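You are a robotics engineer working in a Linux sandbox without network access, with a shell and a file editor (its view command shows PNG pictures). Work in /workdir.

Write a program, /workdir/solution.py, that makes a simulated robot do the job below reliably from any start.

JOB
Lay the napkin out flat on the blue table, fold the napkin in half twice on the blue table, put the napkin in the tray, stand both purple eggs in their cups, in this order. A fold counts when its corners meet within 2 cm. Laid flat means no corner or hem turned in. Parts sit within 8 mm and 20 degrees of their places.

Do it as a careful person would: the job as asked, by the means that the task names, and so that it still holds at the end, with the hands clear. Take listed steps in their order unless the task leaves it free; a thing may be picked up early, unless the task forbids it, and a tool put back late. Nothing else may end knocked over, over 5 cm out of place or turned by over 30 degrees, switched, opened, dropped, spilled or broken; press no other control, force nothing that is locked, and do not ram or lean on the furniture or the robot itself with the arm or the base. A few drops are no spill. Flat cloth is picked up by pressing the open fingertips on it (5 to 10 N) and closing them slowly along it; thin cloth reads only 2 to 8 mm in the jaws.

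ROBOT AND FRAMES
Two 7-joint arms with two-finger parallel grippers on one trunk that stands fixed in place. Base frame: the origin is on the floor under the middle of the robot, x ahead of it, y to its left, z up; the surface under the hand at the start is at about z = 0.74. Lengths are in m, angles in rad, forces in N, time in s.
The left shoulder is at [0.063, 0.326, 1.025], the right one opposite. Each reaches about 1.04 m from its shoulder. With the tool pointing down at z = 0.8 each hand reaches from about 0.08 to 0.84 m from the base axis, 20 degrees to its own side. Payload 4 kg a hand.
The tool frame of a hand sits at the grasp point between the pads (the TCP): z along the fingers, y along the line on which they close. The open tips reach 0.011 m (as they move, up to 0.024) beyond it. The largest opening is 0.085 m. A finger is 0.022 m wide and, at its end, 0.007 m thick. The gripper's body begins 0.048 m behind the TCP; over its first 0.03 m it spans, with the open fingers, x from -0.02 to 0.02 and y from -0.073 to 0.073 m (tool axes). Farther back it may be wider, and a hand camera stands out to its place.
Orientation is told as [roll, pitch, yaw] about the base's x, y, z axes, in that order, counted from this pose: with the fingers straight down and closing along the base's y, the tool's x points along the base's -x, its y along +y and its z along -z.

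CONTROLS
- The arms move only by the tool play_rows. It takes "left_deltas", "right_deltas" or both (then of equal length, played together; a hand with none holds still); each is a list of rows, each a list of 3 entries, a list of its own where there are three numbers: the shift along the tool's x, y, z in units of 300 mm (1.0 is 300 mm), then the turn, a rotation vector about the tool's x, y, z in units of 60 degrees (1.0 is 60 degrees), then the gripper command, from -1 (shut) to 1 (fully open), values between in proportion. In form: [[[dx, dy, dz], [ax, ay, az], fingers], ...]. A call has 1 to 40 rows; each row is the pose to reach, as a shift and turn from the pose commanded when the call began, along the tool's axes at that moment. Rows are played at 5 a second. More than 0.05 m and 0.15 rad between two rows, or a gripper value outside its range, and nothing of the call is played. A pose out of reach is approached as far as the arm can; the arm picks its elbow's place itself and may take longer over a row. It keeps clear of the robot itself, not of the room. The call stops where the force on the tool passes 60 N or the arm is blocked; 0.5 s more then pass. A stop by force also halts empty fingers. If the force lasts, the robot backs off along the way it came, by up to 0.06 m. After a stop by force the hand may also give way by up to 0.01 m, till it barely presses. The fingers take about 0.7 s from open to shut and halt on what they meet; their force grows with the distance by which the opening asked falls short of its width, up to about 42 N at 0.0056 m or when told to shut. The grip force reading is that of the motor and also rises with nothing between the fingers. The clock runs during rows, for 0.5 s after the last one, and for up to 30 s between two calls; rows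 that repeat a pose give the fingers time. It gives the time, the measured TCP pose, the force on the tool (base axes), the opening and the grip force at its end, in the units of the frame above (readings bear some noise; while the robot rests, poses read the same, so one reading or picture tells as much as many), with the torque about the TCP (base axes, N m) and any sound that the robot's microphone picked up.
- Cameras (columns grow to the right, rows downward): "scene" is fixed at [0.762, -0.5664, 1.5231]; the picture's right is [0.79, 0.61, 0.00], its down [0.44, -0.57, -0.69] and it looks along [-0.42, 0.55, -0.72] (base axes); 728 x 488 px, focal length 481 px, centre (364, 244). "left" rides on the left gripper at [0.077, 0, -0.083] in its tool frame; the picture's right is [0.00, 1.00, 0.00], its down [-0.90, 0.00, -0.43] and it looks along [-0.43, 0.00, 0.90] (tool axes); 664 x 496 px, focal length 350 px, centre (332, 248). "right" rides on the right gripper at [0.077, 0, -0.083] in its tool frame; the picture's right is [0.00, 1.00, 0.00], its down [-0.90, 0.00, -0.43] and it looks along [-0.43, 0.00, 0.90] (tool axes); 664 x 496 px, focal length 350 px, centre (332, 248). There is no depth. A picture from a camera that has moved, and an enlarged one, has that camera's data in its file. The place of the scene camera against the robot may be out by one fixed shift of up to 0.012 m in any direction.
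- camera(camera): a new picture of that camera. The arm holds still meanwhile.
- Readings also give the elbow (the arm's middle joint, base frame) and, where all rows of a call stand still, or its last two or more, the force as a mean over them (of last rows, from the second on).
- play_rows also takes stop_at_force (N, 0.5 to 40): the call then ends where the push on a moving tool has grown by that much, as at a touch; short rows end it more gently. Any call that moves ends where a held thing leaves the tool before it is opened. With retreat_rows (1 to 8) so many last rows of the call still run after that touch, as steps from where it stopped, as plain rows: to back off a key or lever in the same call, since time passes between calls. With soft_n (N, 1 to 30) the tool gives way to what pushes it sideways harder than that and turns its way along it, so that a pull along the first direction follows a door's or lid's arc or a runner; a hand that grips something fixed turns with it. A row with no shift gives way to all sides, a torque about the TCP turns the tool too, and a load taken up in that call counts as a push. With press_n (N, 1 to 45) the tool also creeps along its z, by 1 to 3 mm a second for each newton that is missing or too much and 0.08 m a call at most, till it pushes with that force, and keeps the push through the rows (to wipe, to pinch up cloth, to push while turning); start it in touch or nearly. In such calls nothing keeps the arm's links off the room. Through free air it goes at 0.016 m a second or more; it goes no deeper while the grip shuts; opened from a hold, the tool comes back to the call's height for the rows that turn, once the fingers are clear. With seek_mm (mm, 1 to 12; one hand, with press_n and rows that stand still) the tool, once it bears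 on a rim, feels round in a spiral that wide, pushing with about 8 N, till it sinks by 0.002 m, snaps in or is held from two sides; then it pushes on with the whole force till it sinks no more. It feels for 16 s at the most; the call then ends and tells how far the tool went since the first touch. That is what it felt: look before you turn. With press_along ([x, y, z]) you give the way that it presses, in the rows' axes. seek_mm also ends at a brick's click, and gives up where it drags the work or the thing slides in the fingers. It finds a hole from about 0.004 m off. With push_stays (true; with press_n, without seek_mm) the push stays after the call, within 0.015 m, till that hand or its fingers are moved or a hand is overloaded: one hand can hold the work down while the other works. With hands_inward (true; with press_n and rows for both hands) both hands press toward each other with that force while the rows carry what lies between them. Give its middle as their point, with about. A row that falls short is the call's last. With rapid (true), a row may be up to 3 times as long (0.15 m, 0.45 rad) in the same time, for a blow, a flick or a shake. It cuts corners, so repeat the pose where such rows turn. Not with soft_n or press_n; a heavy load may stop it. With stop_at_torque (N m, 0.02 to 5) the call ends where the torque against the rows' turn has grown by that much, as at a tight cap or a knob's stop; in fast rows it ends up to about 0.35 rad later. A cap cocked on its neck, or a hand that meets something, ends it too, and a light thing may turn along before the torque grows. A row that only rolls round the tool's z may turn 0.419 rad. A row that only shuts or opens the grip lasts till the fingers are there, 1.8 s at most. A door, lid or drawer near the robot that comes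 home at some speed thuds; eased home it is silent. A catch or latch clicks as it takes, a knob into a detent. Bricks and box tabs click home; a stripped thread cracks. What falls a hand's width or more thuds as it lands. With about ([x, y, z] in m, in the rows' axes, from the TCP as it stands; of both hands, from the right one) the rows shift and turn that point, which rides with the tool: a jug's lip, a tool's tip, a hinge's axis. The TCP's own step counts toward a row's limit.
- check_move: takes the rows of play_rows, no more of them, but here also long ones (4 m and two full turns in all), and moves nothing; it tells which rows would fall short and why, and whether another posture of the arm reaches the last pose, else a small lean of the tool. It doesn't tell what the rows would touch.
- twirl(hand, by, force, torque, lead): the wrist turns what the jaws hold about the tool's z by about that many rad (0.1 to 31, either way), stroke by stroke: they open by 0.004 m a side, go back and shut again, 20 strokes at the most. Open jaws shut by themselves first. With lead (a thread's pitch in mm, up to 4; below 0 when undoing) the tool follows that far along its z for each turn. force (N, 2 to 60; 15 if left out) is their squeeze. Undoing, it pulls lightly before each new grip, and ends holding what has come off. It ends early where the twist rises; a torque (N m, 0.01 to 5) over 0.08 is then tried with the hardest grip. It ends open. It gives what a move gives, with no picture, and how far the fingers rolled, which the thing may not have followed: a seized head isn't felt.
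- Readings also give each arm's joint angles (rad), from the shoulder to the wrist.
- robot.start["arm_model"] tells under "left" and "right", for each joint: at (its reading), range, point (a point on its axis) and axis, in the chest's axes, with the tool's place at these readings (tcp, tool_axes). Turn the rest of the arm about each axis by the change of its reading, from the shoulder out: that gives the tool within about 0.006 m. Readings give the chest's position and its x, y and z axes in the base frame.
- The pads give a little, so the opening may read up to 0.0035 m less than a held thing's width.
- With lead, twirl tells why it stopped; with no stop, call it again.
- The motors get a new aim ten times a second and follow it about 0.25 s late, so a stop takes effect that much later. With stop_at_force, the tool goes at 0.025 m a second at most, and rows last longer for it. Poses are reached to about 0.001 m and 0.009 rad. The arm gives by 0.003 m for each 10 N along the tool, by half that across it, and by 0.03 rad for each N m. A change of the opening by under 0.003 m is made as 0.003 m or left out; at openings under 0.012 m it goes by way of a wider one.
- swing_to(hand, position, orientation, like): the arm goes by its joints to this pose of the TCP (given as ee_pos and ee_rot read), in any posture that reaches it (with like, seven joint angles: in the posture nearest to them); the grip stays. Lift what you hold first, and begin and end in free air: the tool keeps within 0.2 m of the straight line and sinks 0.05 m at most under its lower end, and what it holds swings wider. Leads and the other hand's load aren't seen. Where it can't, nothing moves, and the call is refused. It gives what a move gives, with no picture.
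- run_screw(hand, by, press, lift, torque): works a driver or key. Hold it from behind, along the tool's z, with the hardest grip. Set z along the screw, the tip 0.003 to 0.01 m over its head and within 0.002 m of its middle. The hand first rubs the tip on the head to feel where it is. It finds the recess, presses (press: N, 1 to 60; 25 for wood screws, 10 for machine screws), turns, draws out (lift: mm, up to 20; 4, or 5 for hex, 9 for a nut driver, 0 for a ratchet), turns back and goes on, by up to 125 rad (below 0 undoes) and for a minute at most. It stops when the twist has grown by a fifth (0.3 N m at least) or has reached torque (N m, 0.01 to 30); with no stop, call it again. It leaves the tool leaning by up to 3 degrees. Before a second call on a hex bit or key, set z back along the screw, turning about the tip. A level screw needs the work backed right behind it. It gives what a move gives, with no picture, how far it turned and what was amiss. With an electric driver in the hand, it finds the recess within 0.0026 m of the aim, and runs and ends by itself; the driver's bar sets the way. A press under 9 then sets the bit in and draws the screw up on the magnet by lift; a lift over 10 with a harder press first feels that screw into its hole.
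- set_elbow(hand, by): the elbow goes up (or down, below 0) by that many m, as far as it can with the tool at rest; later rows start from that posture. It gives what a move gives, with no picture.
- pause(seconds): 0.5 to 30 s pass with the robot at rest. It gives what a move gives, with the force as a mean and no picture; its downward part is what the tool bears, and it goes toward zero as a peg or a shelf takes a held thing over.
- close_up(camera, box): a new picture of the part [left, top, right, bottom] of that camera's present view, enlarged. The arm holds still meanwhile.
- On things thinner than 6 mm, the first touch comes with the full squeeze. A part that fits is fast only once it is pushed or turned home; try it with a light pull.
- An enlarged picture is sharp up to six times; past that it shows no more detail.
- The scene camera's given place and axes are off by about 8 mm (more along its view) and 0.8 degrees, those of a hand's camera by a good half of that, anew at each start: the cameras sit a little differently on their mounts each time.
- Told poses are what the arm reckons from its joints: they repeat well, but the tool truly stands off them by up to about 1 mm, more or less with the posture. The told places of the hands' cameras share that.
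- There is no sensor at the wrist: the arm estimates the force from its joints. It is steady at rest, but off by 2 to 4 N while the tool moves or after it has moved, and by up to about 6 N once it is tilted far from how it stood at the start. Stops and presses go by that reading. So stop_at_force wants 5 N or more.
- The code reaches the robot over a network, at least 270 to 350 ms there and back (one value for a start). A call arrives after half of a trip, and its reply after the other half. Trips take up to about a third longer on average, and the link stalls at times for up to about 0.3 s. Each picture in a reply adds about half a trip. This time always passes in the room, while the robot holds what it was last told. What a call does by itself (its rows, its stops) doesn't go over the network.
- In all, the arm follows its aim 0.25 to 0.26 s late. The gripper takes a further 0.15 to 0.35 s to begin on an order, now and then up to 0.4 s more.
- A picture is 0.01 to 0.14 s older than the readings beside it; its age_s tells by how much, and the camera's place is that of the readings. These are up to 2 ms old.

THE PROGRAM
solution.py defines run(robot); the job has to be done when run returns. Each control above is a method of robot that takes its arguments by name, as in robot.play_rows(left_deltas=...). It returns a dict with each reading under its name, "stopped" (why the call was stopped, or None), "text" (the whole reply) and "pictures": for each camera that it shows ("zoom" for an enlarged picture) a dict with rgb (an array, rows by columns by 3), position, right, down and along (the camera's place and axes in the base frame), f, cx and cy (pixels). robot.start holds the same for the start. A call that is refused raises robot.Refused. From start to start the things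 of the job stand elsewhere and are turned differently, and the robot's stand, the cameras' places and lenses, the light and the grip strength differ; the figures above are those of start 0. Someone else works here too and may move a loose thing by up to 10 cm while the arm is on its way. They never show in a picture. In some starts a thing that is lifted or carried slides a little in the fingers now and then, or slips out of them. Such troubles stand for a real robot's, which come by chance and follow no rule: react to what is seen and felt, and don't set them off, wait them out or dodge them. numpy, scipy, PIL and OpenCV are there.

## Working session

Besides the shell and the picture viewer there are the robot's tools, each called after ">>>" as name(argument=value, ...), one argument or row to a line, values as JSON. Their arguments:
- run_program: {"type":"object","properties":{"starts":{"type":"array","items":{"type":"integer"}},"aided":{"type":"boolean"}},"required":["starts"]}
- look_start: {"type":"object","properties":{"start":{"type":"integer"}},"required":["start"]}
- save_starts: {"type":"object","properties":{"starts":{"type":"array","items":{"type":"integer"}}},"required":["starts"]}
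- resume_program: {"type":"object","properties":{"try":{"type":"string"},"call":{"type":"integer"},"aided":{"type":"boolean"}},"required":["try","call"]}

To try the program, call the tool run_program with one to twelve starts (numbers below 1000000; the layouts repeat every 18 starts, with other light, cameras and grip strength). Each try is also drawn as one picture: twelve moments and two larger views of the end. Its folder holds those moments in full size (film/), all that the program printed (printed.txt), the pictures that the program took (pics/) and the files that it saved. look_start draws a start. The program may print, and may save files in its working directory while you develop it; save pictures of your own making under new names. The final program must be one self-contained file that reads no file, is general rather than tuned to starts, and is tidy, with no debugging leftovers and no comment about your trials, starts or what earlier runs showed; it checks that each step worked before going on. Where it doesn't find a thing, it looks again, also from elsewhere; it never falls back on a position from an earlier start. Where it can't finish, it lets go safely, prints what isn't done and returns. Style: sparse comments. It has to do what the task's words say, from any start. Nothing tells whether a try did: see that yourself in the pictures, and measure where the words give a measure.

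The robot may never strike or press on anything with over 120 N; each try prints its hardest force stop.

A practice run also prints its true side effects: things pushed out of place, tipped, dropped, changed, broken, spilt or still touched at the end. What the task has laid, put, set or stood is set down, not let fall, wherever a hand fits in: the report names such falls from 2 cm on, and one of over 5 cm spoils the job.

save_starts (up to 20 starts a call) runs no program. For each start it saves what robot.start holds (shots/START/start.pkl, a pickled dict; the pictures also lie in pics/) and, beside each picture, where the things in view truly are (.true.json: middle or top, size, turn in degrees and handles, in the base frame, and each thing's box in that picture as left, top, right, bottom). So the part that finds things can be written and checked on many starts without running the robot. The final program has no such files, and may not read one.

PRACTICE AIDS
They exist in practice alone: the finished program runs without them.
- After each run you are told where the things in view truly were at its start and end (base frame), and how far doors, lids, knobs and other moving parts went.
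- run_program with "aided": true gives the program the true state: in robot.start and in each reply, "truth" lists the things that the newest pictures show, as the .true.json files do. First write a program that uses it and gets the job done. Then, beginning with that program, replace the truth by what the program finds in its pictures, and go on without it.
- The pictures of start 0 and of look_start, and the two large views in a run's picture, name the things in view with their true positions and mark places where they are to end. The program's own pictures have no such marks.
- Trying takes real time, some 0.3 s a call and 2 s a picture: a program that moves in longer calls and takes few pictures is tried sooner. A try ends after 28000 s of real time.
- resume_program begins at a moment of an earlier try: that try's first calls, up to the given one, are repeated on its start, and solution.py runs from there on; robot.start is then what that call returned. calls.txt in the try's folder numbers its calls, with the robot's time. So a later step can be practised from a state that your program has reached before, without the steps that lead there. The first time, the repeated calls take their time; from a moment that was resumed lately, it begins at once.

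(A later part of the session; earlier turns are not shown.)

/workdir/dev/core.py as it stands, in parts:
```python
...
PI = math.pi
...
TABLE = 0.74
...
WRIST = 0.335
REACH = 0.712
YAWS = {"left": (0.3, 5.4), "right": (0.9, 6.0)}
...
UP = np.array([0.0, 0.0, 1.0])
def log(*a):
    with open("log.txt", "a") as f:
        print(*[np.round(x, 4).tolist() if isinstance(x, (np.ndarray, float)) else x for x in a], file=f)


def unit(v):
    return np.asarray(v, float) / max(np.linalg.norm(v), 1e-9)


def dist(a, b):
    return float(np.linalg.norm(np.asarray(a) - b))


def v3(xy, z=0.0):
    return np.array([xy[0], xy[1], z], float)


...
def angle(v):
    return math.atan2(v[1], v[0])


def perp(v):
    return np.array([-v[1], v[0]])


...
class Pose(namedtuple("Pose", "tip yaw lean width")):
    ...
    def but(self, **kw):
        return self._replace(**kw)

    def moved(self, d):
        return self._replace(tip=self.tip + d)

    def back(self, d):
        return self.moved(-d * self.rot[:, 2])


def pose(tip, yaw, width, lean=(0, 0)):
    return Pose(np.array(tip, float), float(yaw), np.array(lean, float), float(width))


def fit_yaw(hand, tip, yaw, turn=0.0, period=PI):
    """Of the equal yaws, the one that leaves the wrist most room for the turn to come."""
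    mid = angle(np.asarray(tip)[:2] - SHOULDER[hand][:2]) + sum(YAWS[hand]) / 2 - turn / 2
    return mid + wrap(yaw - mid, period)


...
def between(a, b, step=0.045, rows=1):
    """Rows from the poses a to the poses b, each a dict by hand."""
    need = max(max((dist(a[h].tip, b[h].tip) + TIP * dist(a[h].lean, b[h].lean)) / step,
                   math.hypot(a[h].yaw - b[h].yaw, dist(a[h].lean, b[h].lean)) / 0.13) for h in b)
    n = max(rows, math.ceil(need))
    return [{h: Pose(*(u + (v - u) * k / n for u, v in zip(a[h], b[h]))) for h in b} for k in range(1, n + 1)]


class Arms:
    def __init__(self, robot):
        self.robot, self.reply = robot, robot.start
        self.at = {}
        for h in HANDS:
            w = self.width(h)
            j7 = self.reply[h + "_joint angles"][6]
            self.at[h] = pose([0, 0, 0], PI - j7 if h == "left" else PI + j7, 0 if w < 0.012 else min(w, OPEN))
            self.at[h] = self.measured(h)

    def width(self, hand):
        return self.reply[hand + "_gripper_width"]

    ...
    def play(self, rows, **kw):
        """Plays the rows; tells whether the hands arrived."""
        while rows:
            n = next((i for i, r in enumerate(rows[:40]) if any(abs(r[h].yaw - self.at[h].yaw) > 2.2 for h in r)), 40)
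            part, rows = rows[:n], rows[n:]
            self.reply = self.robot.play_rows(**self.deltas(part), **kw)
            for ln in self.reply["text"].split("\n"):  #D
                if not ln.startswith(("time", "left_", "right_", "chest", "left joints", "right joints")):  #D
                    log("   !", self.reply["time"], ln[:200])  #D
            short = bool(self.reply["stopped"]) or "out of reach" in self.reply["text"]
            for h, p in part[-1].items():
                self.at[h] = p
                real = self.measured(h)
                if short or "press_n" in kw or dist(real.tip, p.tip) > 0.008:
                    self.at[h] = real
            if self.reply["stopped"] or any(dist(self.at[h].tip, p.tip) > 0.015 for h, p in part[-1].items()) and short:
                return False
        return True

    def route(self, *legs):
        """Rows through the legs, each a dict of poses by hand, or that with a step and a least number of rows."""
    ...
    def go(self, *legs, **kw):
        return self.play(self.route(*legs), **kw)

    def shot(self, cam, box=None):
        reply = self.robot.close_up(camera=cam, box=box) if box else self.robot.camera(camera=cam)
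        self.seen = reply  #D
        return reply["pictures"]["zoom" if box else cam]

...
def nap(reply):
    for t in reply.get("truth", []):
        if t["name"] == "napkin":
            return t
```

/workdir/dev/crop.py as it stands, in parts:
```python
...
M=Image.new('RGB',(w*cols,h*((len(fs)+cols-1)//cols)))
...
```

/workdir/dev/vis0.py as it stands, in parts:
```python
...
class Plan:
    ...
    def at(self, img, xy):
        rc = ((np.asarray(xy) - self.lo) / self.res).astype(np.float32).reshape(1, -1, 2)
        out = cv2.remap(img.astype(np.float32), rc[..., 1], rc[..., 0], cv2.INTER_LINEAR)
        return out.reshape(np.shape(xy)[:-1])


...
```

```bash
cd /workdir; cat dev/vis0.py; cat dev/e5.py; cat dev/tail.py dev/ids.py
```

```text
SIDE = 0.354
CELL = SIDE / 24


def project(pic, pts):
    d = np.asarray(pts, float) - pic["position"]
    w = np.maximum(d @ pic["along"], 1e-6)
    return np.stack([d @ pic["right"] / w * pic["f"] + pic["cx"] - 0.5,
                     d @ pic["down"] / w * pic["f"] + pic["cy"] - 0.5], -1)


def warmth(rgb):
    c = rgb.astype(np.float32)
    return (c[..., 0] - c[..., 2]) / (c[..., 0] + c[..., 2] + 8)


class Plan:
    """A picture laid onto a level plane; rows run along x, columns along y."""

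    def __init__(self, pic, lo, hi, z, res=0.001):
        self.lo, self.res, self.z = np.array(lo, float), res, z
        X, Y = np.meshgrid(np.arange(lo[0], hi[0], res), np.arange(lo[1], hi[1], res), indexing="ij")
        uv = project(pic, np.stack([X, Y, np.full_like(X, z)], -1)).astype(np.float32)
        self.rgb = cv2.remap(pic["rgb"], uv[..., 0], uv[..., 1], cv2.INTER_LINEAR)
        free = pic.get("free", np.ones(pic["rgb"].shape[:2], np.uint8))
        self.seen = cv2.remap(free, uv[..., 0], uv[..., 1], cv2.INTER_NEAREST) > 0
        self.warm = warmth(cv2.GaussianBlur(self.rgb, (0, 0), 0.7))

    def xy(self, rc):
        return self.lo + np.asarray(rc, float) * self.res

    def at(self, img, xy):
        rc = ((np.asarray(xy) - self.lo) / self.res).astype(np.float32).reshape(1, -1, 2)
        out = cv2.remap(img.astype(np.float32), rc[..., 1], rc[..., 0], cv2.INTER_LINEAR)
        return out.reshape(np.shape(xy)[:-1])


def fit_line(pts):
    m = pts.mean(0)
    _, s, vt = np.linalg.svd(pts - m, full_matrices=False)
    return m, vt[0], s[1] / math.sqrt(len(pts))


def cross(a, b):
    return a[..., 0] * b[..., 1] - a[..., 1] * b[..., 0]


def outline(plan, mask):
    cs, _ = cv2.findContours(mask.astype(np.uint8), cv2.RETR_EXTERNAL, cv2.CHAIN_APPROX_NONE)
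    c = plan.xy(max(cs, key=cv2.contourArea)[:, 0, ::-1])
    c = ndimage.gaussian_filter1d(c, 1.0, axis=0, mode="wrap")
    s = np.r_[0, np.cumsum(np.linalg.norm(np.diff(np.vstack([c, c[:1]]), axis=0), axis=1))]
    t = np.arange(0, s[-1], 0.001)
    c = np.stack([np.interp(t, s, np.r_[c[:, k], c[0, k]]) for k in (0, 1)], -1)
    return c if cross(c, np.roll(c, -1, 0)).sum() > 0 else c[::-1]


def weave_match(plan, p, a, b, n):
    g = (np.arange(3 * n) + 0.5) / 3
    best = (-1, None, 1)
    for scale in (0.92, 1.0, 1.1):
        v = plan.at(plan.warm, p + scale * CELL * (g[:, None, None] * a + g[None, :, None] * b))
        v = v - v.mean()
        for i in (0, 1):
            for j in (0, 1):
                m = ((g.astype(int) + i) % 2)[:, None] + ((g.astype(int) + j) % 2)[None, :]
                m = np.array([0.0, 0.33, 1.0])[m]
                m -= m.mean()
                best = max(best, (float((v * m).sum() / math.sqrt((v * v).sum() * (m * m).sum() + 1e-9)), i + j, scale))
    return best


def find_corners(plan, mask):
    c = outline(plan, mask)
    n, k = len(c), 14
    a, b = np.roll(c, -k, 0) - c, np.roll(c, k, 0) - c
    ang = np.arctan2(cross(a, b), (a * b).sum(1)) % (2 * math.pi)
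    out = []
    for i in np.flatnonzero((ang == ndimage.minimum_filter1d(ang, 21, mode="wrap")) & (ang < 2.3)):
        (m1, a, e1), (m2, b, e2) = (fit_line(c[(i + s * np.arange(3, 22)) % n]) for s in (1, -1))
        a, b = a * np.sign(a @ (m1 - c[i])), b * np.sign(b @ (m2 - c[i]))
        if cross(a, b) < 0.5:
            continue
        p = m1 + a * cross(m2 - m1, b) / cross(a, b)
        s2, kind, sc = weave_match(plan, p, a, b, 2)
        s3, kind3, _ = weave_match(plan, p, a, b, 3)
        out.append(dict(p=p, a=a, b=b, kind=kind, s2=s2, s3=s3 if kind == kind3 else 0, scale=sc, bend=max(e1, e2),
                        angle=math.degrees(math.acos(a @ b)), tip=np.linalg.norm(p - c[i])))
    return out


def blob_near(plan, mask, xy):
    n, lab, st, cen = cv2.connectedComponentsWithStats(mask.astype(np.uint8))
    ok = [i for i in range(1, n) if st[i, 4] * plan.res ** 2 > 0.002]
    i = min(ok, key=lambda i: np.linalg.norm(plan.xy(cen[i][::-1]) - xy))
    return ndimage.binary_fill_holes(lab == i)
def main(robot):
    sid = IDS[min(IDS, key=lambda k: abs(k - robot.start["left_ee_pos"][0]))]
    order = [0, 2, 3, 6, 7, 10, 12, 14, 16, 15].index(sid)
    A = Arms(robot)
    tray = [t for t in robot.start["truth"] if t["name"] == "breakfast tray"][0]["top"]
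    xn, y0 = tray[0] - 0.195 + 0.04, tray[1] + 0.125 + 0.225
    S = {"left": 1, "right": -1}

    def look(tag):
        up = {h: A.at[h].but(tip=v3(A.at[h].tip, max(A.at[h].tip[2], 0.86))) for h in HANDS}
        up = {h: in_reach(h, up[h]) for h in HANDS}
        A.go(up, {"left": pose([xn + 0.06, y0, 1.12], PI, OPEN, (-0.35, 0)), "right": pose([0.42, y0 - 0.40, 1.0], A.at["right"].yaw, 0.04)})
        A.shot("left"); T = nap(A.seen); c = np.array(T["own_corners"])
        log(tag, A.reply["time"], T["lies_open"], "top", T["top_z"], "d01,12,23,30,02,13", [round(dist(c[i], c[j]) * 1000) for i, j in ((0, 1), (1, 2), (2, 3), (3, 0), (0, 2), (1, 3))])
        return T, c[:, :2]

    def pinch(G, force=7):
        G = {h: in_reach(h, G[h], heading(G[h].yaw)) for h in G}
        G = {h: g.moved(v3(-0.008 * unit(g.lean) * min(1, np.linalg.norm(g.lean) / 0.15), 0.011 * math.sin(np.linalg.norm(g.lean)))) for h, g in G.items()}
        A.go({h: G[h].back(0.09) for h in G}, ({h: G[h].back(0.005) for h in G}, 0.03))
        now = dict(A.at)
        rows = [now] * 5 + [{h: now[h].but(width=now[h].width * f) for h in G} for f in (0.84, 0.68, 0.52, 0.36, 0, 0, 0)]
        A.play(rows, press_n=force)
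        log("pinch", [(round(A.at[h].tip[2], 4), np.round(A.at[h].lean, 2).tolist(), round(A.at[h].yaw, 2), A.width(h)) for h in HANDS])
        return G

    def held(mid, way, half, z, yaws, lean=0.0, roll=0.0):
        s = perp(heading(way))
        return {h: in_reach(h, pose(v3(mid + S[h] * s * half, z), yaws[h], 0, S[h] * s * lean + roll * heading(way))) for h in HANDS}

    def release(kind, w):
        now = dict(A.at)
        if kind == 0:
            A.play([{h: now[h].but(width=w) for h in HANDS}] * 2)
        else:
            A.play([now] * 4 + [{h: now[h].but(width=w * f) for h in HANDS} for f in (0.3, 0.45, 0.6, 0.8, 1, 1, 1)], press_n=4)
        A.go(({h: A.at[h].back(0.06) for h in HANDS}, 0.02))

    A.swing("right", pose([0.45, -0.28, 1.02], PI, OPEN))
    A.swing("left", pose([0.45, 0.22, 1.02], PI, OPEN))
    T = nap(robot.start); c = np.array(T["own_corners"])[:, :2]
    for cyc in range(4):
        sgn, ks = (-1, (1, 0)) if cyc and T["lies_open"] > 0.7 and sgn == 1 else (1, (2, 3))
        diag = cyc == 0 or order % 2 == 0
        G, Y = {}, {}
        for i, (h, k) in enumerate(zip(HANDS, ks)):
            inw = unit(np.array(T["centre"][:2]) - c[k]); fin = unit([-sgn, -S[h]])
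            if diag:
                P, d, dfin = c[k] + 0.028 * inw, inw, fin
            else:
                d = unit(c[ks[1 - i]] - c[k]); dfin = np.array([0, -S[h]])
                P = c[k] + 0.024 * d + 0.010 * perp(d) * np.sign(perp(d) @ inw)
            turn = wrap(angle(dfin) - angle(d))
            y = fit_yaw(h, P, angle(d) - PI / 2, turn)
            G[h], Y[h] = pose(v3(P, TABLE + 0.001), y, 0.042), y + turn
        pinch(G)
        if min(A.width(h) for h in HANDS) > 0.0008:
            half = SIDE / 2 - (0.037 if diag else 0.047)
            xin = 0.035 if diag else 0.012
            xe = xn + SIDE - xin if sgn > 0 else xn + xin
            xs = xe - sgn * 0.36
            at = lambda x, z: held(np.array([x, y0]), 0, half, z, Y)
            A.go({h: in_reach(h, A.at[h].moved(0.05 * UP)) for h in HANDS}, (at(xs + sgn * 0.08, 1.11), 0.04), (at(xs, 1.085), 0.03))
            log("hang", [(A.force(h), A.width(h)) for h in HANDS])
            A.go((at(xe - sgn * 0.04, 0.77), 0.025), (at(xe, 0.745), 0.015))
        release((order // 2) % 2, 0.046)
        T, c = look(f"flat{cyc} diag={diag} rel={(order // 2) % 2}")
        if cyc and T["lies_open"] > 0.9:
            break
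    if T["lies_open"] < 0.85:
        return
    roll = 0.0 if order % 3 == 0 else 0.4
    inset = 0.012

    def fold(ends, w, length, mid, way, lean):
        s = unit(ends["left"] - ends["right"])
        turn = wrap(angle(perp(heading(way))) - angle(s))
        if abs(turn) > 2:
            turn = wrap(turn + PI)
        G = {h: pose(v3(ends[h] - S[h] * s * inset, TABLE + 0.001), fit_yaw(h, ends[h], angle(S[h] * s), 0, 2 * PI), w, S[h] * s * lean) for h in HANDS}
        G = pinch(G)
        if min(A.width(h) for h in HANDS) < 0.0008:
            return False
        half = dist(G["left"].tip, G["right"].tip) / 2 - 0.001
        m0 = (G["left"].tip + G["right"].tip)[:2] / 2
        fwd = heading(way); w0 = angle(s) - PI / 2
        sg = np.sign(heading(w0 + turn) @ fwd)
        at = lambda m, t, z, r=0: held(m, w0 + turn * t, half, z, {h: G[h].yaw + turn * t for h in HANDS}, lean, r * sg)
        top = TABLE + length + 0.01
        start = mid - fwd * (length + 0.02)
        A.go((at(m0, 0, top), 0.025), *[(at(m0 + (start - m0) * t, t, top), 0.025) for t in (0.25, 0.5, 0.75, 1)])
        log("hang", [(A.force(h), A.width(h)) for h in HANDS])
        A.shot("scene")
        A.go((at(mid - fwd * 0.03, 1, TABLE + 0.025, roll), 0.018), (at(mid, 1, TABLE + 0.01, roll), 0.012))
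        A.shot("left")
        release(0, 0.025)
        return True

    rot = 1.0
    centre = np.array([xn + 0.19, y0 - 0.02])
    ends = {"left": (c[1] + c[2]) / 2, "right": (c[0] + c[3]) / 2}
    if not fold(ends, 0.045, SIDE / 2, centre - heading(rot) * SIDE / 4, rot + PI, 0.0):
        return
    T, c = look(f"fold1 roll={roll}")
    a, b = (c[1] + c[2]) / 2, (c[0] + c[3]) / 2
    m = (a + b) / 2; n = perp(unit(a - b)); n *= np.sign(n @ (np.array(T["centre"][:2]) - m))
    ends = {"left": m, "right": m + n * (SIDE / 2 - 0.008)}
    if not fold(ends, 0.05 if order % 2 else 0.07, SIDE / 2, np.array([xn + 0.25, y0 - 0.08]), 0, 0.35):
        return
    T, c = look("fold2")


def run(robot):
    import traceback
    try:
        main(robot)
    except Exception:
        log("CRASH", traceback.format_exc())
IDS = {0.4801: 0, 0.4424: 1, 0.5073: 2, 0.5342: 3, 0.4969: 4, 0.4972: 5, 0.4214: 6, 0.4389: 7, 0.5307: 8, 0.4503: 9, 0.4653: 10, 0.4111: 11, 0.504: 12, 0.476: 13, 0.4333: 14, 0.5033: 15, 0.448: 16, 0.5254: 17}
```

```bash
cd /workdir; cat dev/mont.py dev/crop.py dev/tops.py dev/util.py dev/mock.py; ls runs/007_start0 runs/007_start0/pics runs/007_start0/film; for s in 0 6 14 16; do echo == $s; grep -v "!" runs/007_start$s/log.txt | cut -c1-220; done
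```

```text
import sys
from PIL import Image, ImageDraw
def mont(out, files, cols=2, scale=1.0):
    ims=[Image.open(f).convert('RGB') for f in files]
    w=int(max(i.width for i in ims)*scale); h=int(max(i.height for i in ims)*scale)
    rows=(len(ims)+cols-1)//cols
    M=Image.new('RGB',(w*cols,h*rows))
    for k,(i,f) in enumerate(zip(ims,files)):
        i=i.resize((int(i.width*scale),int(i.height*scale)),Image.LANCZOS)
        ImageDraw.Draw(i).text((3,3),'/'.join(f.split('/')[-3:]).replace('pics/',''),fill=(255,0,0))
        M.paste(i,((k%cols)*w,(k//cols)*h))
    M.save(out)
if __name__=='__main__':
    mont(sys.argv[1],sys.argv[4:],int(sys.argv[2]),float(sys.argv[3]))
import sys,glob
from PIL import Image, ImageDraw
# crop.py out cols box files
out,cols,box=sys.argv[1],int(sys.argv[2]),eval(sys.argv[3]); fs=sys.argv[4:]
w,h=box[2]-box[0],box[3]-box[1]; sc=box[4] if len(box)>4 else 1
w,h=int(w*sc),int(h*sc)
M=Image.new('RGB',(w*cols,h*((len(fs)+cols-1)//cols)))
for k,f in enumerate(fs):
    i=Image.open(f).convert('RGB').crop(box[:4]).point(lambda v:255*(v/255)**0.75).resize((w,h),Image.LANCZOS)
    ImageDraw.Draw(i).text((2,2),f.replace('runs/','').replace('pics/','').replace('start','s').replace('.png',''),fill=(255,0,0))
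    M.paste(i,((k%cols)*w,(k//cols)*h))
M.save(out)
# tops.py out cols res files : top-down views centred on what the camera looks at
import sys
from util import *
from PIL import ImageDraw
out,cols,res=sys.argv[1],int(sys.argv[2]),float(sys.argv[3]); tiles=[]
for f in sys.argv[4:]:
    p=load(f); c=p['position']
    big=rect(p,c[0]-0.15,c[0]+0.5,c[1]-0.35,c[1]+0.35,0.004)
    w=(big[...,0].astype(int)-big[...,2]>-5)&(big.max(-1)>70)
    n,lab,st,cen=cv2.connectedComponentsWithStats(w.astype('u1'))
    i=min([i for i in range(1,n) if st[i,4]>800],key=lambda i:abs(cen[i][0]-87))
    x=c[0]+0.5-(st[i,1]+st[i,3]/2)*0.004; y=c[1]+0.35-(st[i,0]+st[i,2]/2)*0.004
    n=int(0.44/res)
    im=Image.fromarray(rect(p,x-0.23,x+0.22,y-0.23,y+0.22,res)[:n,:n])
    ImageDraw.Draw(im).text((2,2),f.replace('../runs/','').replace('pics/','').replace('.png',''),fill=(255,0,0))
    tiles.append(np.array(im))
while len(tiles)%cols: tiles.append(tiles[0]*0)
Image.fromarray(np.vstack([np.hstack(tiles[i:i+cols]) for i in range(0,len(tiles),cols)])).save(out)
import json, glob, numpy as np, cv2
from PIL import Image
def load(path):
    p=json.load(open(path.replace('.png','.json')))
    p={k:(np.array(v) if isinstance(v,list) else v) for k,v in p.items()}
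    p['rgb']=np.array(Image.open(path).convert('RGB'))
    return p
def rect(p,x0,x1,y0,y1,res=0.001,z=0.741):
    xs=np.arange(x1,x0,-res); ys=np.arange(y1,y0,-res)
    X,Y=np.meshgrid(xs,ys,indexing='ij')
    d=np.stack([X,Y,np.full_like(X,z)],-1)-p['position']
    w=d@p['along']
    u=(d@p['right'])/w*p['f']+p['cx']-0.5; v=(d@p['down'])/w*p['f']+p['cy']-0.5
    return cv2.remap(p['rgb'],u.astype('f4'),v.astype('f4'),cv2.INTER_CUBIC)
import pickle, json, sys, os, runpy, numpy as np, math
from scipy.spatial.transform import Rotation as Rot
F=np.diag([-1.,1,-1])
class Robot:
    class Refused(Exception): pass
    def __init__(s,n):
        s.start=pickle.load(open(f'/workdir/shots/{n}/start.pkl','rb'))
        s.truth=sum((json.load(open(f'/workdir/shots/{n}/pics/000_{c}.true.json'))['things'] for c in ('scene','right')),[])
        s.start['truth']=s.truth; s.r=dict(s.start); s.n=0
    def play_rows(s,**k):
        for h in ('left','right'):
            rows=k.get(h+'_deltas')
            if not rows: continue
            assert len(rows)<=40
            R=Rot.from_euler('xyz',s.r[h+'_ee_rot']).as_matrix()@F; p=np.array(s.r[h+'_ee_pos']); q0,Q0=p,R
            for d,a,g in rows:
                q=p+R@np.array(d)*0.3; Q=R@Rot.from_rotvec(np.array(a)*math.pi/3).as_matrix()
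                assert np.linalg.norm(q-q0)<0.05 and Rot.from_matrix(Q0.T@Q).magnitude()<0.15
                q0,Q0=q,Q
            s.r[h+'_ee_pos']=q.tolist(); s.r[h+'_ee_rot']=Rot.from_matrix(Q@F).as_euler('xyz').tolist(); s.r[h+'_gripper_width']=max(0.002,(g+1)/2*0.085)
        s.r['time']+=len(rows or k['left_deltas'])*0.2+0.9
        return dict(s.r)
    def swing_to(s,hand,position,orientation,like=None):
        s.r[hand+'_ee_pos']=position; s.r[hand+'_ee_rot']=orientation; return dict(s.r)
    def camera(s,camera):
        T=[t for t in s.truth if t['name']=='napkin'][0]; s.n+=1
        T.update(own_corners=[[.3,0,.74],[.3,.35,.74],[.65,.35,.74],[.65,0,.74]],lies_open=0.95,centre=[.475,.175,.74])
        return dict(pictures={camera:s.start['pictures'][camera]},truth=s.truth)
    def close_up(s,camera,box): return dict(pictures={'zoom':s.start['pictures'][camera]},truth=s.truth)
os.chdir('/tmp'); open('log.txt','w')
runpy.run_path('/workdir/solution.py')['run'](Robot(int(sys.argv[1])))
print(open('log.txt').read()[-int(sys.argv[2]):])
runs/007_start0:
calls.txt
film
film.png
log.txt
pics
printed.txt
solution.py

runs/007_start0/film:
00_0s.png
01_9s.png
02_26s.png
03_36s.png
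04_43s.png
05_64s.png
06_79s.png
07_91s.png
08_101s.png
09_111s.png
10_123s.png
11_129s.png

runs/007_start0/pics:
000_left.json
000_left.png
000_right.json
000_right.png
000_scene.json
000_scene.png
015_left.json
015_left.png
023_left.json
023_left.png
028_scene.json
028_scene.png
030_left.json
030_left.png
035_left.json
035_left.png
041_scene.json
041_scene.png
043_left.json
043_left.png
048_left.json
048_left.png
== 0
swing right 8.7 [-0.253, 0.253, -0.485, 1.604, 0.122, 1.319, -0.248] None
swing left 17.3 [-0.124, 0.286, -0.525, 1.569, 0.145, 1.326, -0.419] None
pinch [(np.float64(0.7417), [-0.0, -0.0], 3.17, 0.0019), (np.float64(0.7439), [-0.07, -0.11], 4.15, 0.0016)]
hang [(array([-0.4,  0. ,  0.3]), 0.0016), (array([1. , 0.4, 1.8]), 0.0016)]
flat0 diag=True rel=0 42.8 0.9 top 0.768 d01,12,23,30,02,13 [354, 317, 329, 342, 482, 467]
pinch [(np.float64(0.741), [-0.0, 0.01], 3.88, 0.0026), (np.float64(0.7415), [-0.0, 0.0], 5.49, 0.0)]
flat1 diag=True rel=0 64.2 0.94 top 0.764 d01,12,23,30,02,13 [347, 328, 329, 343, 487, 465]
pinch [(np.float64(0.7413), [0.0, -0.0], 1.52, 0.0019), (np.float64(0.7418), [0.0, -0.0], 4.66, 0.0019)]
hang [(array([-1.5,  0.6, -0.5]), 0.0019), (array([-0.3,  0. , -0.2]), 0.0019)]
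fold1 roll=0.0 95.1 0.51 top 0.753 d01,12,23,30,02,13 [350, 12, 349, 9, 358, 341]
pinch [(np.float64(0.7451), [0.19, 0.29], 1.0, 0.0109), (np.float64(0.7456), [-0.19, -0.3], 4.14, 0.0061)]
hang [(array([-2. , -1.2,  0.5]), 0.0102), (array([1.5, 0.1, 0.5]), 0.0032)]
fold2 128.7 0.25 top 0.767 d01,12,23,30,02,13 [14, 7, 28, 33, 10, 20]
== 6
swing right 8.7 [-0.227, 0.246, -0.449, 1.607, 0.108, 1.312, -0.239] None
swing left 18.6 [-0.129, 0.288, -0.538, 1.571, 0.152, 1.325, -0.424] None
pinch [(np.float64(0.7409), [-0.0, 0.0], 3.61, 0.002), (np.float64(0.7459), [-0.11, -0.45], 4.51, 0.002)]
hang [(array([ 0.4, -1. , -1.5]), 0.002), (array([ 2.9, -1.4, -0.2]), 0.002)]
flat0 diag=True rel=1 47.2 0.91 top 0.761 d01,12,23,30,02,13 [354, 277, 306, 341, 428, 471]
pinch [(np.float64(0.7413), [-0.0, -0.0], 3.08, 0.0064), (np.float64(0.741), [0.0, -0.01], 3.09, 0.0)]
flat1 diag=False rel=1 71.6 0.93 top 0.76 d01,12,23,30,02,13 [336, 287, 321, 342, 432, 475]
pinch [(np.float64(0.7408), [-0.0, -0.01], 1.6, 0.002), (np.float64(0.7412), [-0.0, 0.0], 4.75, 0.002)]
hang [(array([-0.9,  0. , -1.8]), 0.002), (array([ 2.2, -1.3,  0.3]), 0.002)]
fold1 roll=0.0 99.0 0.54 top 0.755 d01,12,23,30,02,13 [349, 69, 340, 20, 325, 361]
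pinch [(np.float64(0.7452), [0.19, 0.29], 0.99, 0.0024), (np.float64(0.7439), [-0.19, -0.3], 4.12, 0.0041)]
hang [(array([ 1.1, -0.2, -2. ]), 0.0024), (array([4.8, 0. , 0.5]), 0.002)]
fold2 131.7 0.28 top 0.77 d01,12,23,30,02,13 [12, 72, 42, 25, 61, 36]
== 14
swing right 8.7 [-0.23, 0.248, -0.454, 1.607, 0.112, 1.312, -0.241] None
swing left 17.7 [-0.124, 0.286, -0.525, 1.571, 0.145, 1.321, -0.417] None
pinch [(np.float64(0.7421), [-0.0, -0.0], 3.17, 0.002), (np.float64(0.742), [-0.03, -0.09], 4.37, 0.0017)]
hang [(array([ 1.8, -2.2,  0.1]), 0.002), (array([-0.1,  2.5, -0.4]), 0.0017)]
flat0 diag=True rel=1 45.3 0.93 top 0.756 d01,12,23,30,02,13 [348, 330, 326, 349, 473, 484]
pinch [(np.float64(0.7414), [-0.0, 0.0], 3.05, 0.0051), (np.float64(0.7416), [0.0, -0.02], 3.05, 0.0017)]
hang [(array([-2. ,  0.1, -1.8]), 0.002), (array([1.8, 3. , 0.5]), 0.0017)]
flat1 diag=False rel=1 78.5 0.95 top 0.753 d01,12,23,30,02,13 [324, 344, 349, 346, 490, 474]
pinch [(np.float64(0.7413), [-0.01, -0.0], 1.54, 0.002), (np.float64(0.7414), [-0.0, 0.0], 4.69, 0.002)]
hang [(array([-0.2,  1.2, -0.2]), 0.002), (array([ 0.4, -0.6, -0.5]), 0.002)]
fold1 roll=0.4 105.7 0.51 top 0.756 d01,12,23,30,02,13 [340, 28, 348, 7, 354, 333]
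pinch [(np.float64(0.7457), [0.18, 0.3], 1.03, 0.0109), (np.float64(0.7448), [-0.18, -0.31], 4.18, 0.0027)]
hang [(array([1.4, 0.1, 0.2]), 0.0109), (array([ 1. , -0.3,  0.3]), 0.0027)]
fold2 137.9 0.29 top 0.767 d01,12,23,30,02,13 [61, 78, 20, 70, 71, 90]
== 16
swing right 8.8 [-0.278, 0.255, -0.515, 1.607, 0.127, 1.312, -0.258] None
swing left 18.2 [-0.131, 0.29, -0.538, 1.569, 0.154, 1.326, -0.422] None
pinch [(np.float64(0.7416), [-0.0, 0.0], 4.04, 0.002), (np.float64(0.7424), [0.0, -0.13], 4.76, 0.002)]
hang [(array([0. , 1.4, 1.2]), 0.002), (array([ 1.5, -0.2,  1. ]), 0.002)]
flat0 diag=True rel=0 49.2 0.91 top 0.768 d01,12,23,30,02,13 [353, 318, 326, 336, 473, 469]
pinch [(np.float64(0.7414), [-0.0, -0.0], 3.86, 0.002), (np.float64(0.741), [0.0, -0.0], 5.48, 0.0017)]
hang [(array([-0.5, -0.6,  1.3]), 0.002), (array([ 0.5, -1.1,  0.5]), 0.0017)]
flat1 diag=True rel=0 75.0 0.89 top 0.771 d01,12,23,30,02,13 [315, 338, 352, 275, 444, 458]
pinch [(np.float64(0.7417), [0.0, 0.01], 2.39, 0.0017), (np.float64(0.7413), [-0.0, -0.0], 3.88, 0.0026)]
hang [(array([-0.4,  0.9,  1. ]), 0.0017), (array([ 0.7, -1.5, -0.7]), 0.0026)]
flat2 diag=True rel=0 105.2 0.96 top 0.753 d01,12,23,30,02,13 [332, 329, 329, 334, 485, 450]
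pinch [(np.float64(0.7417), [-0.01, -0.01], 1.57, 0.002), (np.float64(0.7414), [-0.0, 0.01], 4.71, 0.0106)]
hang [(array([-0.1,  0.1,  1.2]), 0.002), (array([-0.3, -1.2, -1.1]), 0.0099)]
fold1 roll=0.4 132.1 0.51 top 0.759 d01,12,23,30,02,13 [338, 33, 343, 26, 363, 320]
pinch [(np.float64(0.746), [0.19, 0.3], 1.0, 0.0109), (np.float64(0.7439), [-0.19, -0.3], 4.14, 0.002)]
hang [(array([-1.1,  1.1,  1.1]), 0.002), (array([ 2.9,  0.7, -0.7]), 0.002)]
fold2 161.7 0.28 top 0.77 d01,12,23,30,02,13 [15, 83, 43, 88, 83, 92]
```

View /workdir/start0/pics/000_scene.png

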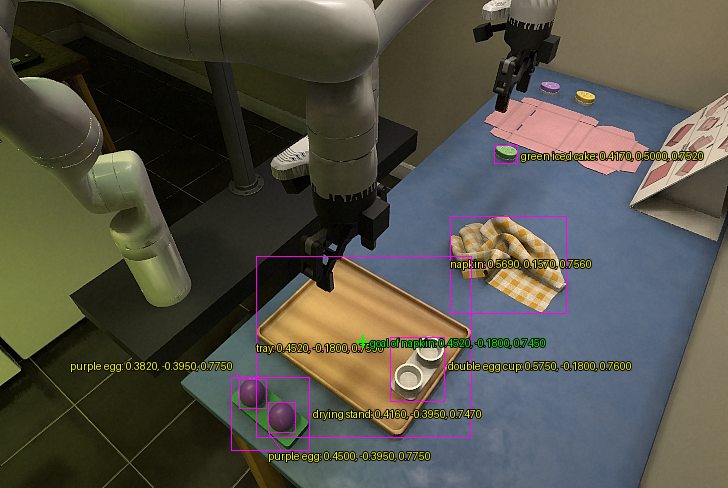

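```bash
cd /workdir/dev; for s in 0 6 14 16; do ls ../runs/007_start$s/pics/*_left.png | tr '\n' ' '; echo; done; python tops.py ../w/m.png 4 0.0012 ../runs/007_start0/pics/{015,023,035,048}_left.png 2>&1 | tail -3
```

```text
../runs/007_start0/pics/000_left.png ../runs/007_start0/pics/015_left.png ../runs/007_start0/pics/023_left.png ../runs/007_start0/pics/030_left.png ../runs/007_start0/pics/035_left.png ../runs/007_start0/pics/043_left.png ../runs/007_start0/pics/048_left.png 
../runs/007_start6/pics/000_left.png ../runs/007_start6/pics/015_left.png ../runs/007_start6/pics/024_left.png ../runs/007_start6/pics/032_left.png ../runs/007_start6/pics/038_left.png ../runs/007_start6/pics/046_left.png ../runs/007_start6/pics/051_left.png 
../runs/007_start14/pics/000_left.png ../runs/007_start14/pics/015_left.png ../runs/007_start14/pics/027_left.png ../runs/007_start14/pics/036_left.png ../runs/007_start14/pics/041_left.png ../runs/007_start14/pics/048_left.png ../runs/007_start14/pics/053_left.png 
../runs/007_start16/pics/000_left.png ../runs/007_start16/pics/015_left.png ../runs/007_start16/pics/026_left.png ../runs/007_start16/pics/037_left.png ../runs/007_start16/pics/044_left.png ../runs/007_start16/pics/049_left.png ../runs/007_start16/pics/057_left.png ../runs/007_start16/pics/062_left.png 
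```

```bash
cd /workdir/dev; python tops.py ../w/m.png 4 0.0012 ../runs/007_start0/pics/{015,023,035,048}_left.png ../runs/007_start6/pics/{015,024,038,051}_left.png ../runs/007_start14/pics/{015,027,041,053}_left.png ../runs/007_start16/pics/{026,037,049,062}_left.png
```

```text
(no output)
```

View /workdir/w/m.png

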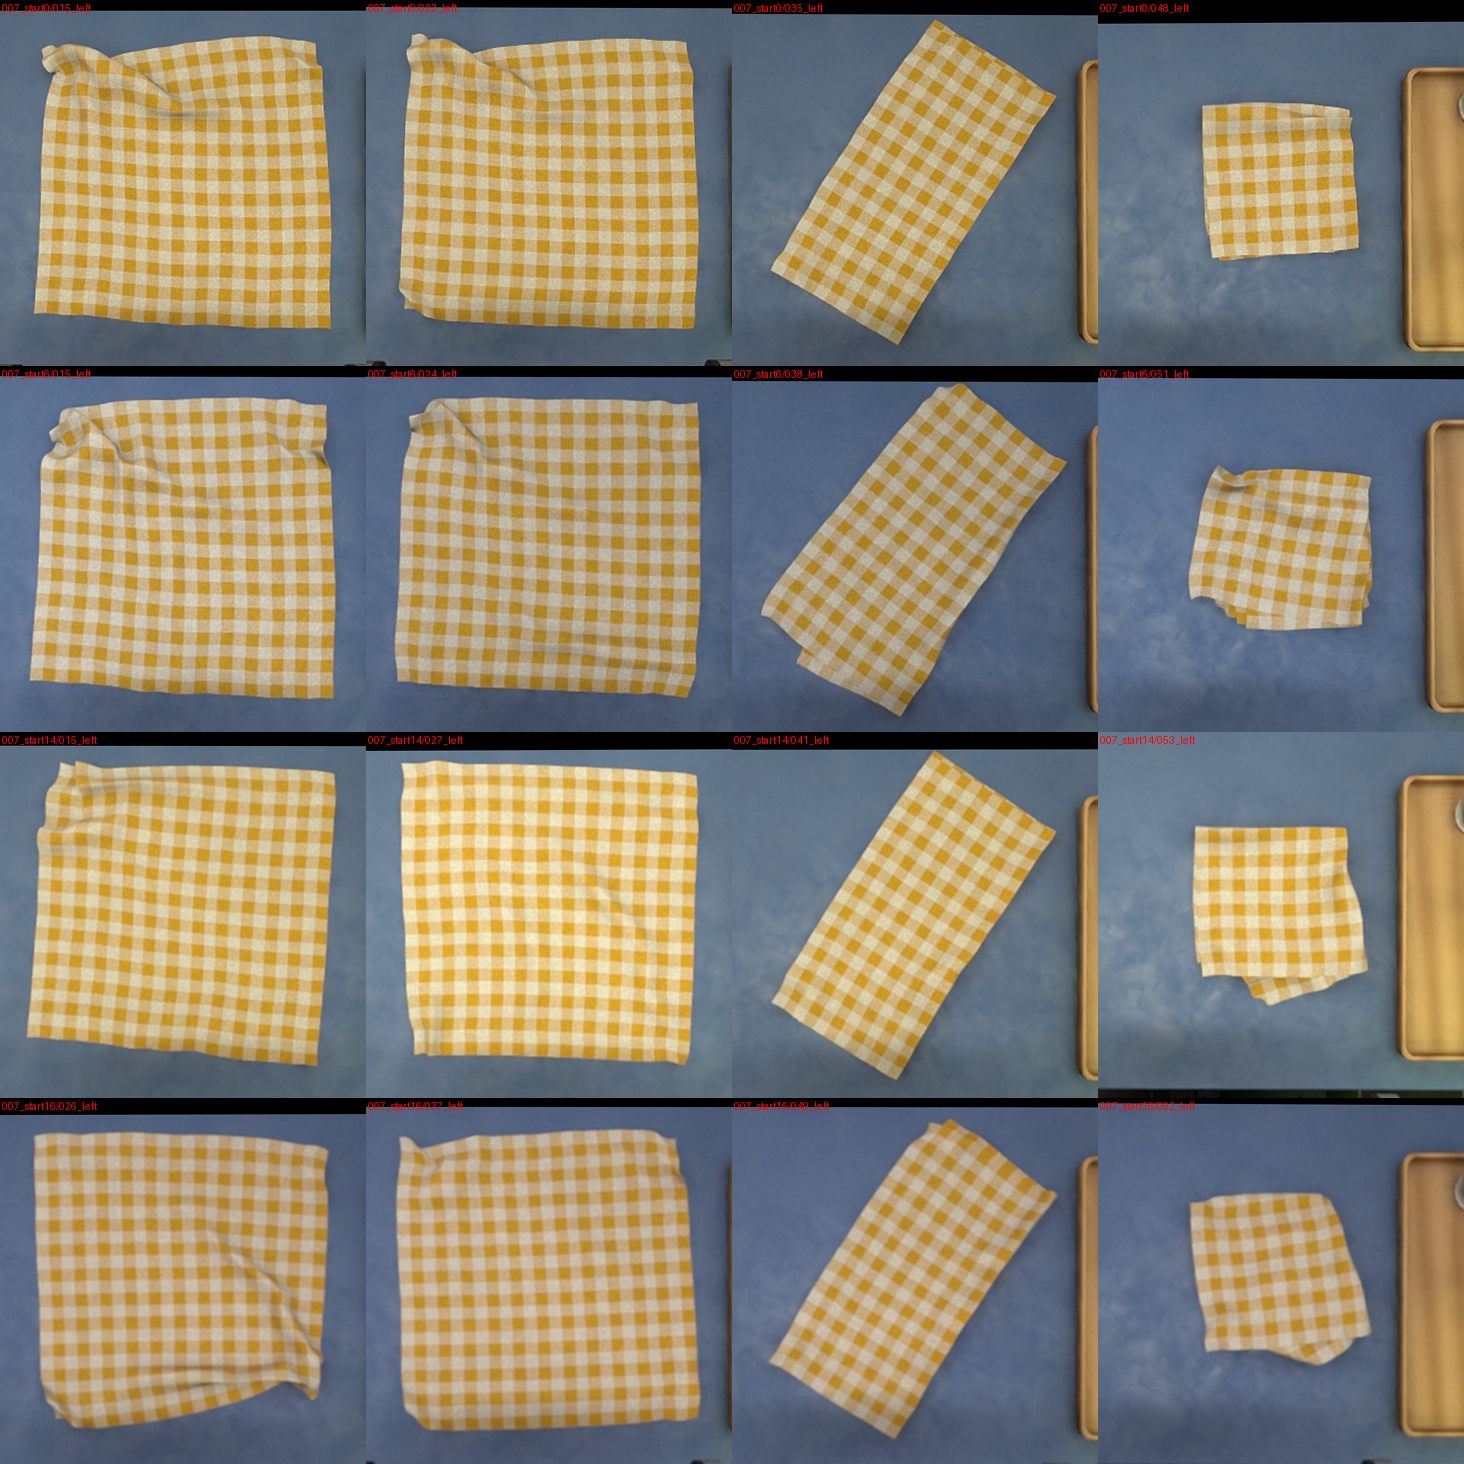

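```bash
cd /workdir; ls runs/007_start{0,6,14,16}/pics/*scene.png | tr '\n' ' '; python dev/crop.py w/m.png 4 "(380,100,620,380,1.6)" $(for s in 0 6 14 16; do ls runs/007_start$s/pics/*scene.png | tail -1; done) ; python dev/mont.py w/m2.png 4 0.58 runs/007_start0/pics/043_left.png runs/007_start6/pics/046_left.png runs/007_start14/pics/048_left.png runs/007_start16/pics/057_left.png; python -c "
from PIL import Image
a=Image.open('w/m.png');b=Image.open('w/m2.png');M=Image.new('RGB',(max(a.width,b.width),a.height+b.height));M.paste(a,(0,0));M.paste(b,(0,a.height));M.save('w/m.png')"
```

```text
runs/007_start0/pics/000_scene.png runs/007_start0/pics/028_scene.png runs/007_start0/pics/041_scene.png runs/007_start14/pics/000_scene.png runs/007_start14/pics/033_scene.png runs/007_start14/pics/046_scene.png runs/007_start16/pics/000_scene.png runs/007_start16/pics/042_scene.png runs/007_start16/pics/055_scene.png runs/007_start6/pics/000_scene.png runs/007_start6/pics/030_scene.png runs/007_start6/pics/044_scene.png 
```

View /workdir/w/m.png

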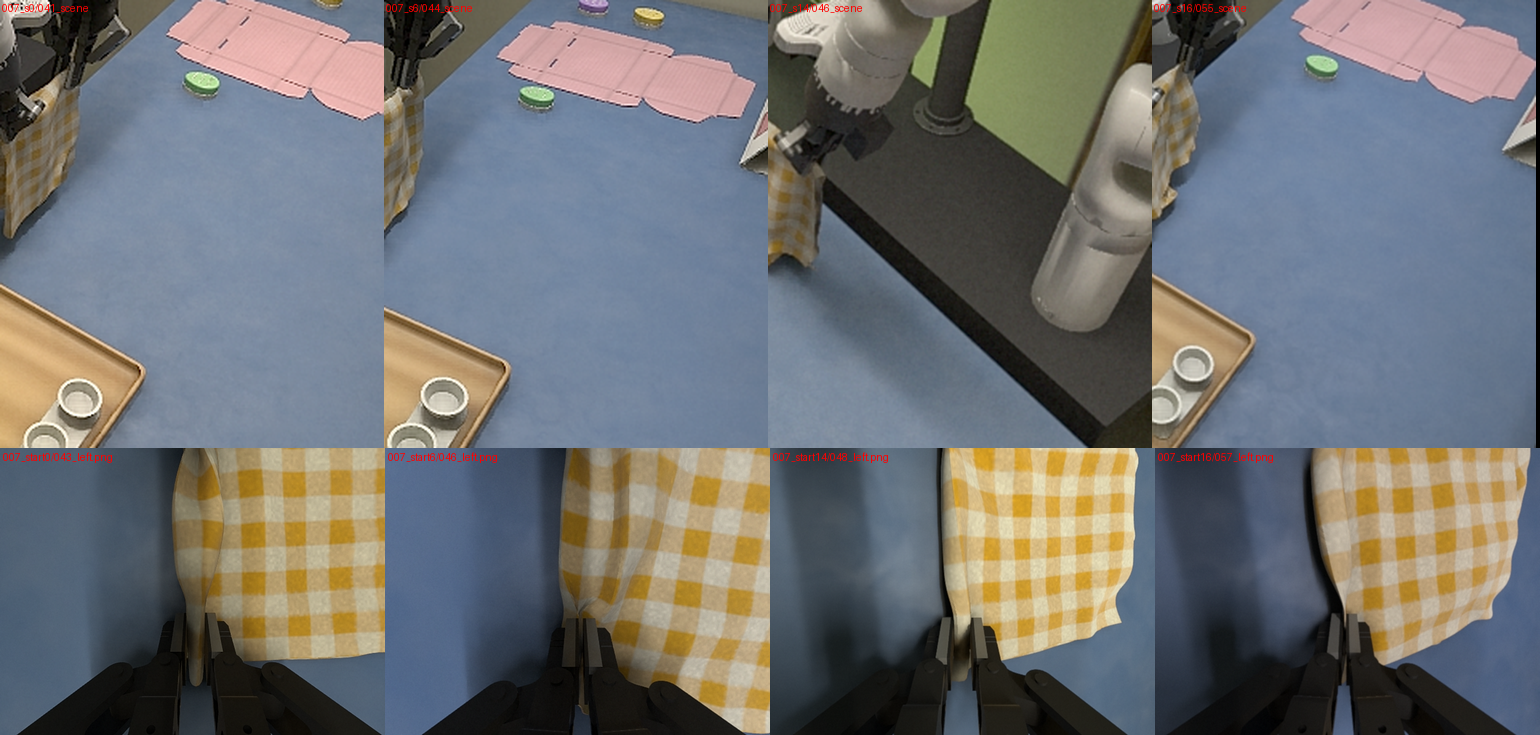

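```bash
cd /workdir; sed -n 33,40p runs/007_start0/calls.txt | cut -c1-150
python - <<'E'
import re
s=open('dev/core.py').read()
s=s.replace("REACH = 0.712","REACH = 0.705")
s=s.replace('''("time", "left_", "right_", "chest", "left joints", "right joints")''','''("time", "left_", "right_", "chest", "left joints", "right joints", "stops so far")''')
s=s.replace('''            if self.reply["stopped"] or any(dist(self.at[h].tip, p.tip) > 0.015 for h, p in part[-1].items()) and short:
                return False
''','''            if self.reply["stopped"] or any(dist(self.at[h].tip, p.tip) > 0.015 for h, p in part[-1].items()) and short:
                return False
            if rows:
                rows = between(self.at, rows[0]) + rows[1:]
''')
s=s.replace('''        self.robot, self.reply = robot, robot.start
''','''        self.robot, self.reply = robot, robot.start
        if "left_ee_pos" not in self.reply:  #D
            self.reply = robot.pause(seconds=0.5)  #D
''')
open('dev/core.py','w').write(s)
E
cat > dev/e6.py <<'E'
def main(robot):
    A = Arms(robot)
    log(A.at)
    def truth(tag, cam="left"):
        A.shot(cam); T = nap(A.seen); c = np.array(T["own_corners"])
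        log(tag, A.reply["time"], T["lies_open"], T["top_z"], np.round(c * 1000).astype(int).tolist(), T["centre"])
        return T, c[:, :2]
    T, c = truth("start")
    a, b = (c[1] + c[2]) / 2, (c[0] + c[3]) / 2
    m = (a + b) / 2; e = unit(a - b); n = perp(e); n *= np.sign(n @ (np.array(T["centre"][:2]) - m))
    h = "left"
    def pinch(P, w, force, lean):
        y = fit_yaw(h, P, angle(-n), 0, 2 * PI)
        G = pose(v3(P + n * 0.011 * (lean > 0.1), TABLE + 0.003 + 0.011 * math.sin(lean)), y, w, -n * lean)
        A.go({h: G.back(0.07)}, ({h: G.back(0.005)}, 0.03))
        now = {h: A.at[h]}
        A.play([now] * 5 + [{h: now[h].but(width=w * f)} for f in (0.88, 0.76, 0.64, 0.52, 0.4, 0.28, 0, 0, 0)], press_n=force)
        w0 = A.width(h); low = A.at[h]
        A.go(({h: low.moved(0.05 * UP)}, 0.02))
        truth(f"lifted w={w} f={force} lean={lean} width {w0} {A.width(h)}")
        A.go(({h: low.moved(0.003 * UP)}, 0.02))
        now = {h: A.at[h]}
        A.play([now] * 4 + [{h: now[h].but(width=0.08 * f)} for f in (0.2, 0.3, 0.4, 0.5, 0.6, 0.7, 0.8, 0.9, 1, 1, 1)], press_n=force)
        A.go(({h: A.at[h].back(0.12)}, 0.03))
        truth("released")
    for k, (w, f, lean) in enumerate([(0.05, 7, 0.0), (0.05, 7, 0.3), (0.075, 7, 0.0), (0.05, 12, 0.0), (0.075, 12, 0.3)]):
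        pinch(m + n * 0.025 + e * 0.018 * (k - 2), w, f, lean)
E
cd dev; cat core.py vis0.py e6.py tail.py > ../solution.py
```

```text
33 122.9 s play_rows
34 124.3 s play_rows
35 128.7 s play_rows
36 129.1 s camera
```

>>> resume_program(
  try="007_start0",
  call=35,
  aided=true,
)

```text
start 0: the program ran to its end; ended at 239 s after 41 calls; force stops 0; side effects: none; picture: runs/008_start0/film.png
truly, at the start (base frame, m): napkin middle [0.569, 0.157, 0.756], its own corners [[0.532, 0.149, 0.741], [0.465, 0.186, 0.754], [0.565, 0.277, 0.741], [0.7, 0.075, 0.741]], 31% lying open; blue table top [0.597, 0.298, 0.74], turned 90.0 degrees; breakfast tray top [0.452, -0.18, 0.745], turned -90.0 degrees; purple egg middle [0.382, -0.395, 0.775], turned 90.0 degrees; purple egg middle [0.45, -0.395, 0.775], turned 90.0 degrees; tray middle [0.452, -0.18, 0.75], turned -90.0 degrees; double egg cup middle [0.575, -0.18, 0.76], turned 90.0 degrees; drying stand middle [0.416, -0.395, 0.747], turned 180.0 degrees; green iced cake middle [0.417, 0.5, 0.752], turned -175.0 degrees
truly, at the end (base frame, m): napkin middle [0.461, 0.1, 0.744], its own corners [[0.383, 0.174, 0.741], [0.411, 0.186, 0.741], [0.374, 0.185, 0.75], [0.416, 0.191, 0.741]], 26% lying open; blue table top [0.597, 0.298, 0.74], turned 90.0 degrees; breakfast tray top [0.452, -0.18, 0.745], turned -90.0 degrees; purple egg middle [0.382, -0.395, 0.775], turned 90.0 degrees; purple egg middle [0.45, -0.395, 0.775], turned 90.0 degrees; tray middle [0.452, -0.18, 0.75], turned -90.0 degrees; double egg cup middle [0.575, -0.18, 0.76], turned 90.0 degrees; drying stand middle [0.416, -0.395, 0.747], turned 180.0 degrees; green iced cake middle [0.417, 0.5, 0.752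], turned -175.0 degrees; pink cake box right front ear middle [0.36, 0.592, 0.741], turned to -0.0 degrees (shut 90.0, open 0.0); pink cake box right side middle [0.45, 0.592, 0.741], turned to 0.0 degrees (shut 90.0, open 0.0)
truly, parts that move: pink cake box right back ear turns from 90 (shut) to 0 (open) degrees: 0 at the start, 0 to 0 on the way, 0 at the end; pink cake box right lid wing turns from 90 (shut) to 0 (open) degrees: 0 at the start, 0 to 0 on the way, 0 at the end; pink cake box right side turns from 90 (shut) to 0 (open) degrees: 0 at the start, 0 to 0 on the way, 0 at the end; pink cake box right front ear turns from 90 (shut) to 0 (open) degrees: -0 at the start, -0 to -0 on the way, -0 at the end; pink cake box lid turns from 90 (shut) to 0 (open) degrees: -0 at the start, -0 to -0 on the way, -0 at the end; pink cake box back wall turns from 90 (shut) to 0 (open) degrees: -0 at the start, -0 to -0 on the way, -0 at the end; pink cake box lid flap turns from 90 (shut) to 0 (open) degrees: 0 at the start, 0 to 0 on the way, 0 at the end; pink cake box wall top turns from 90 (shut) to 0 (open) degrees: -0 at the start, -0 to -0 on the way, -0 at the end
```

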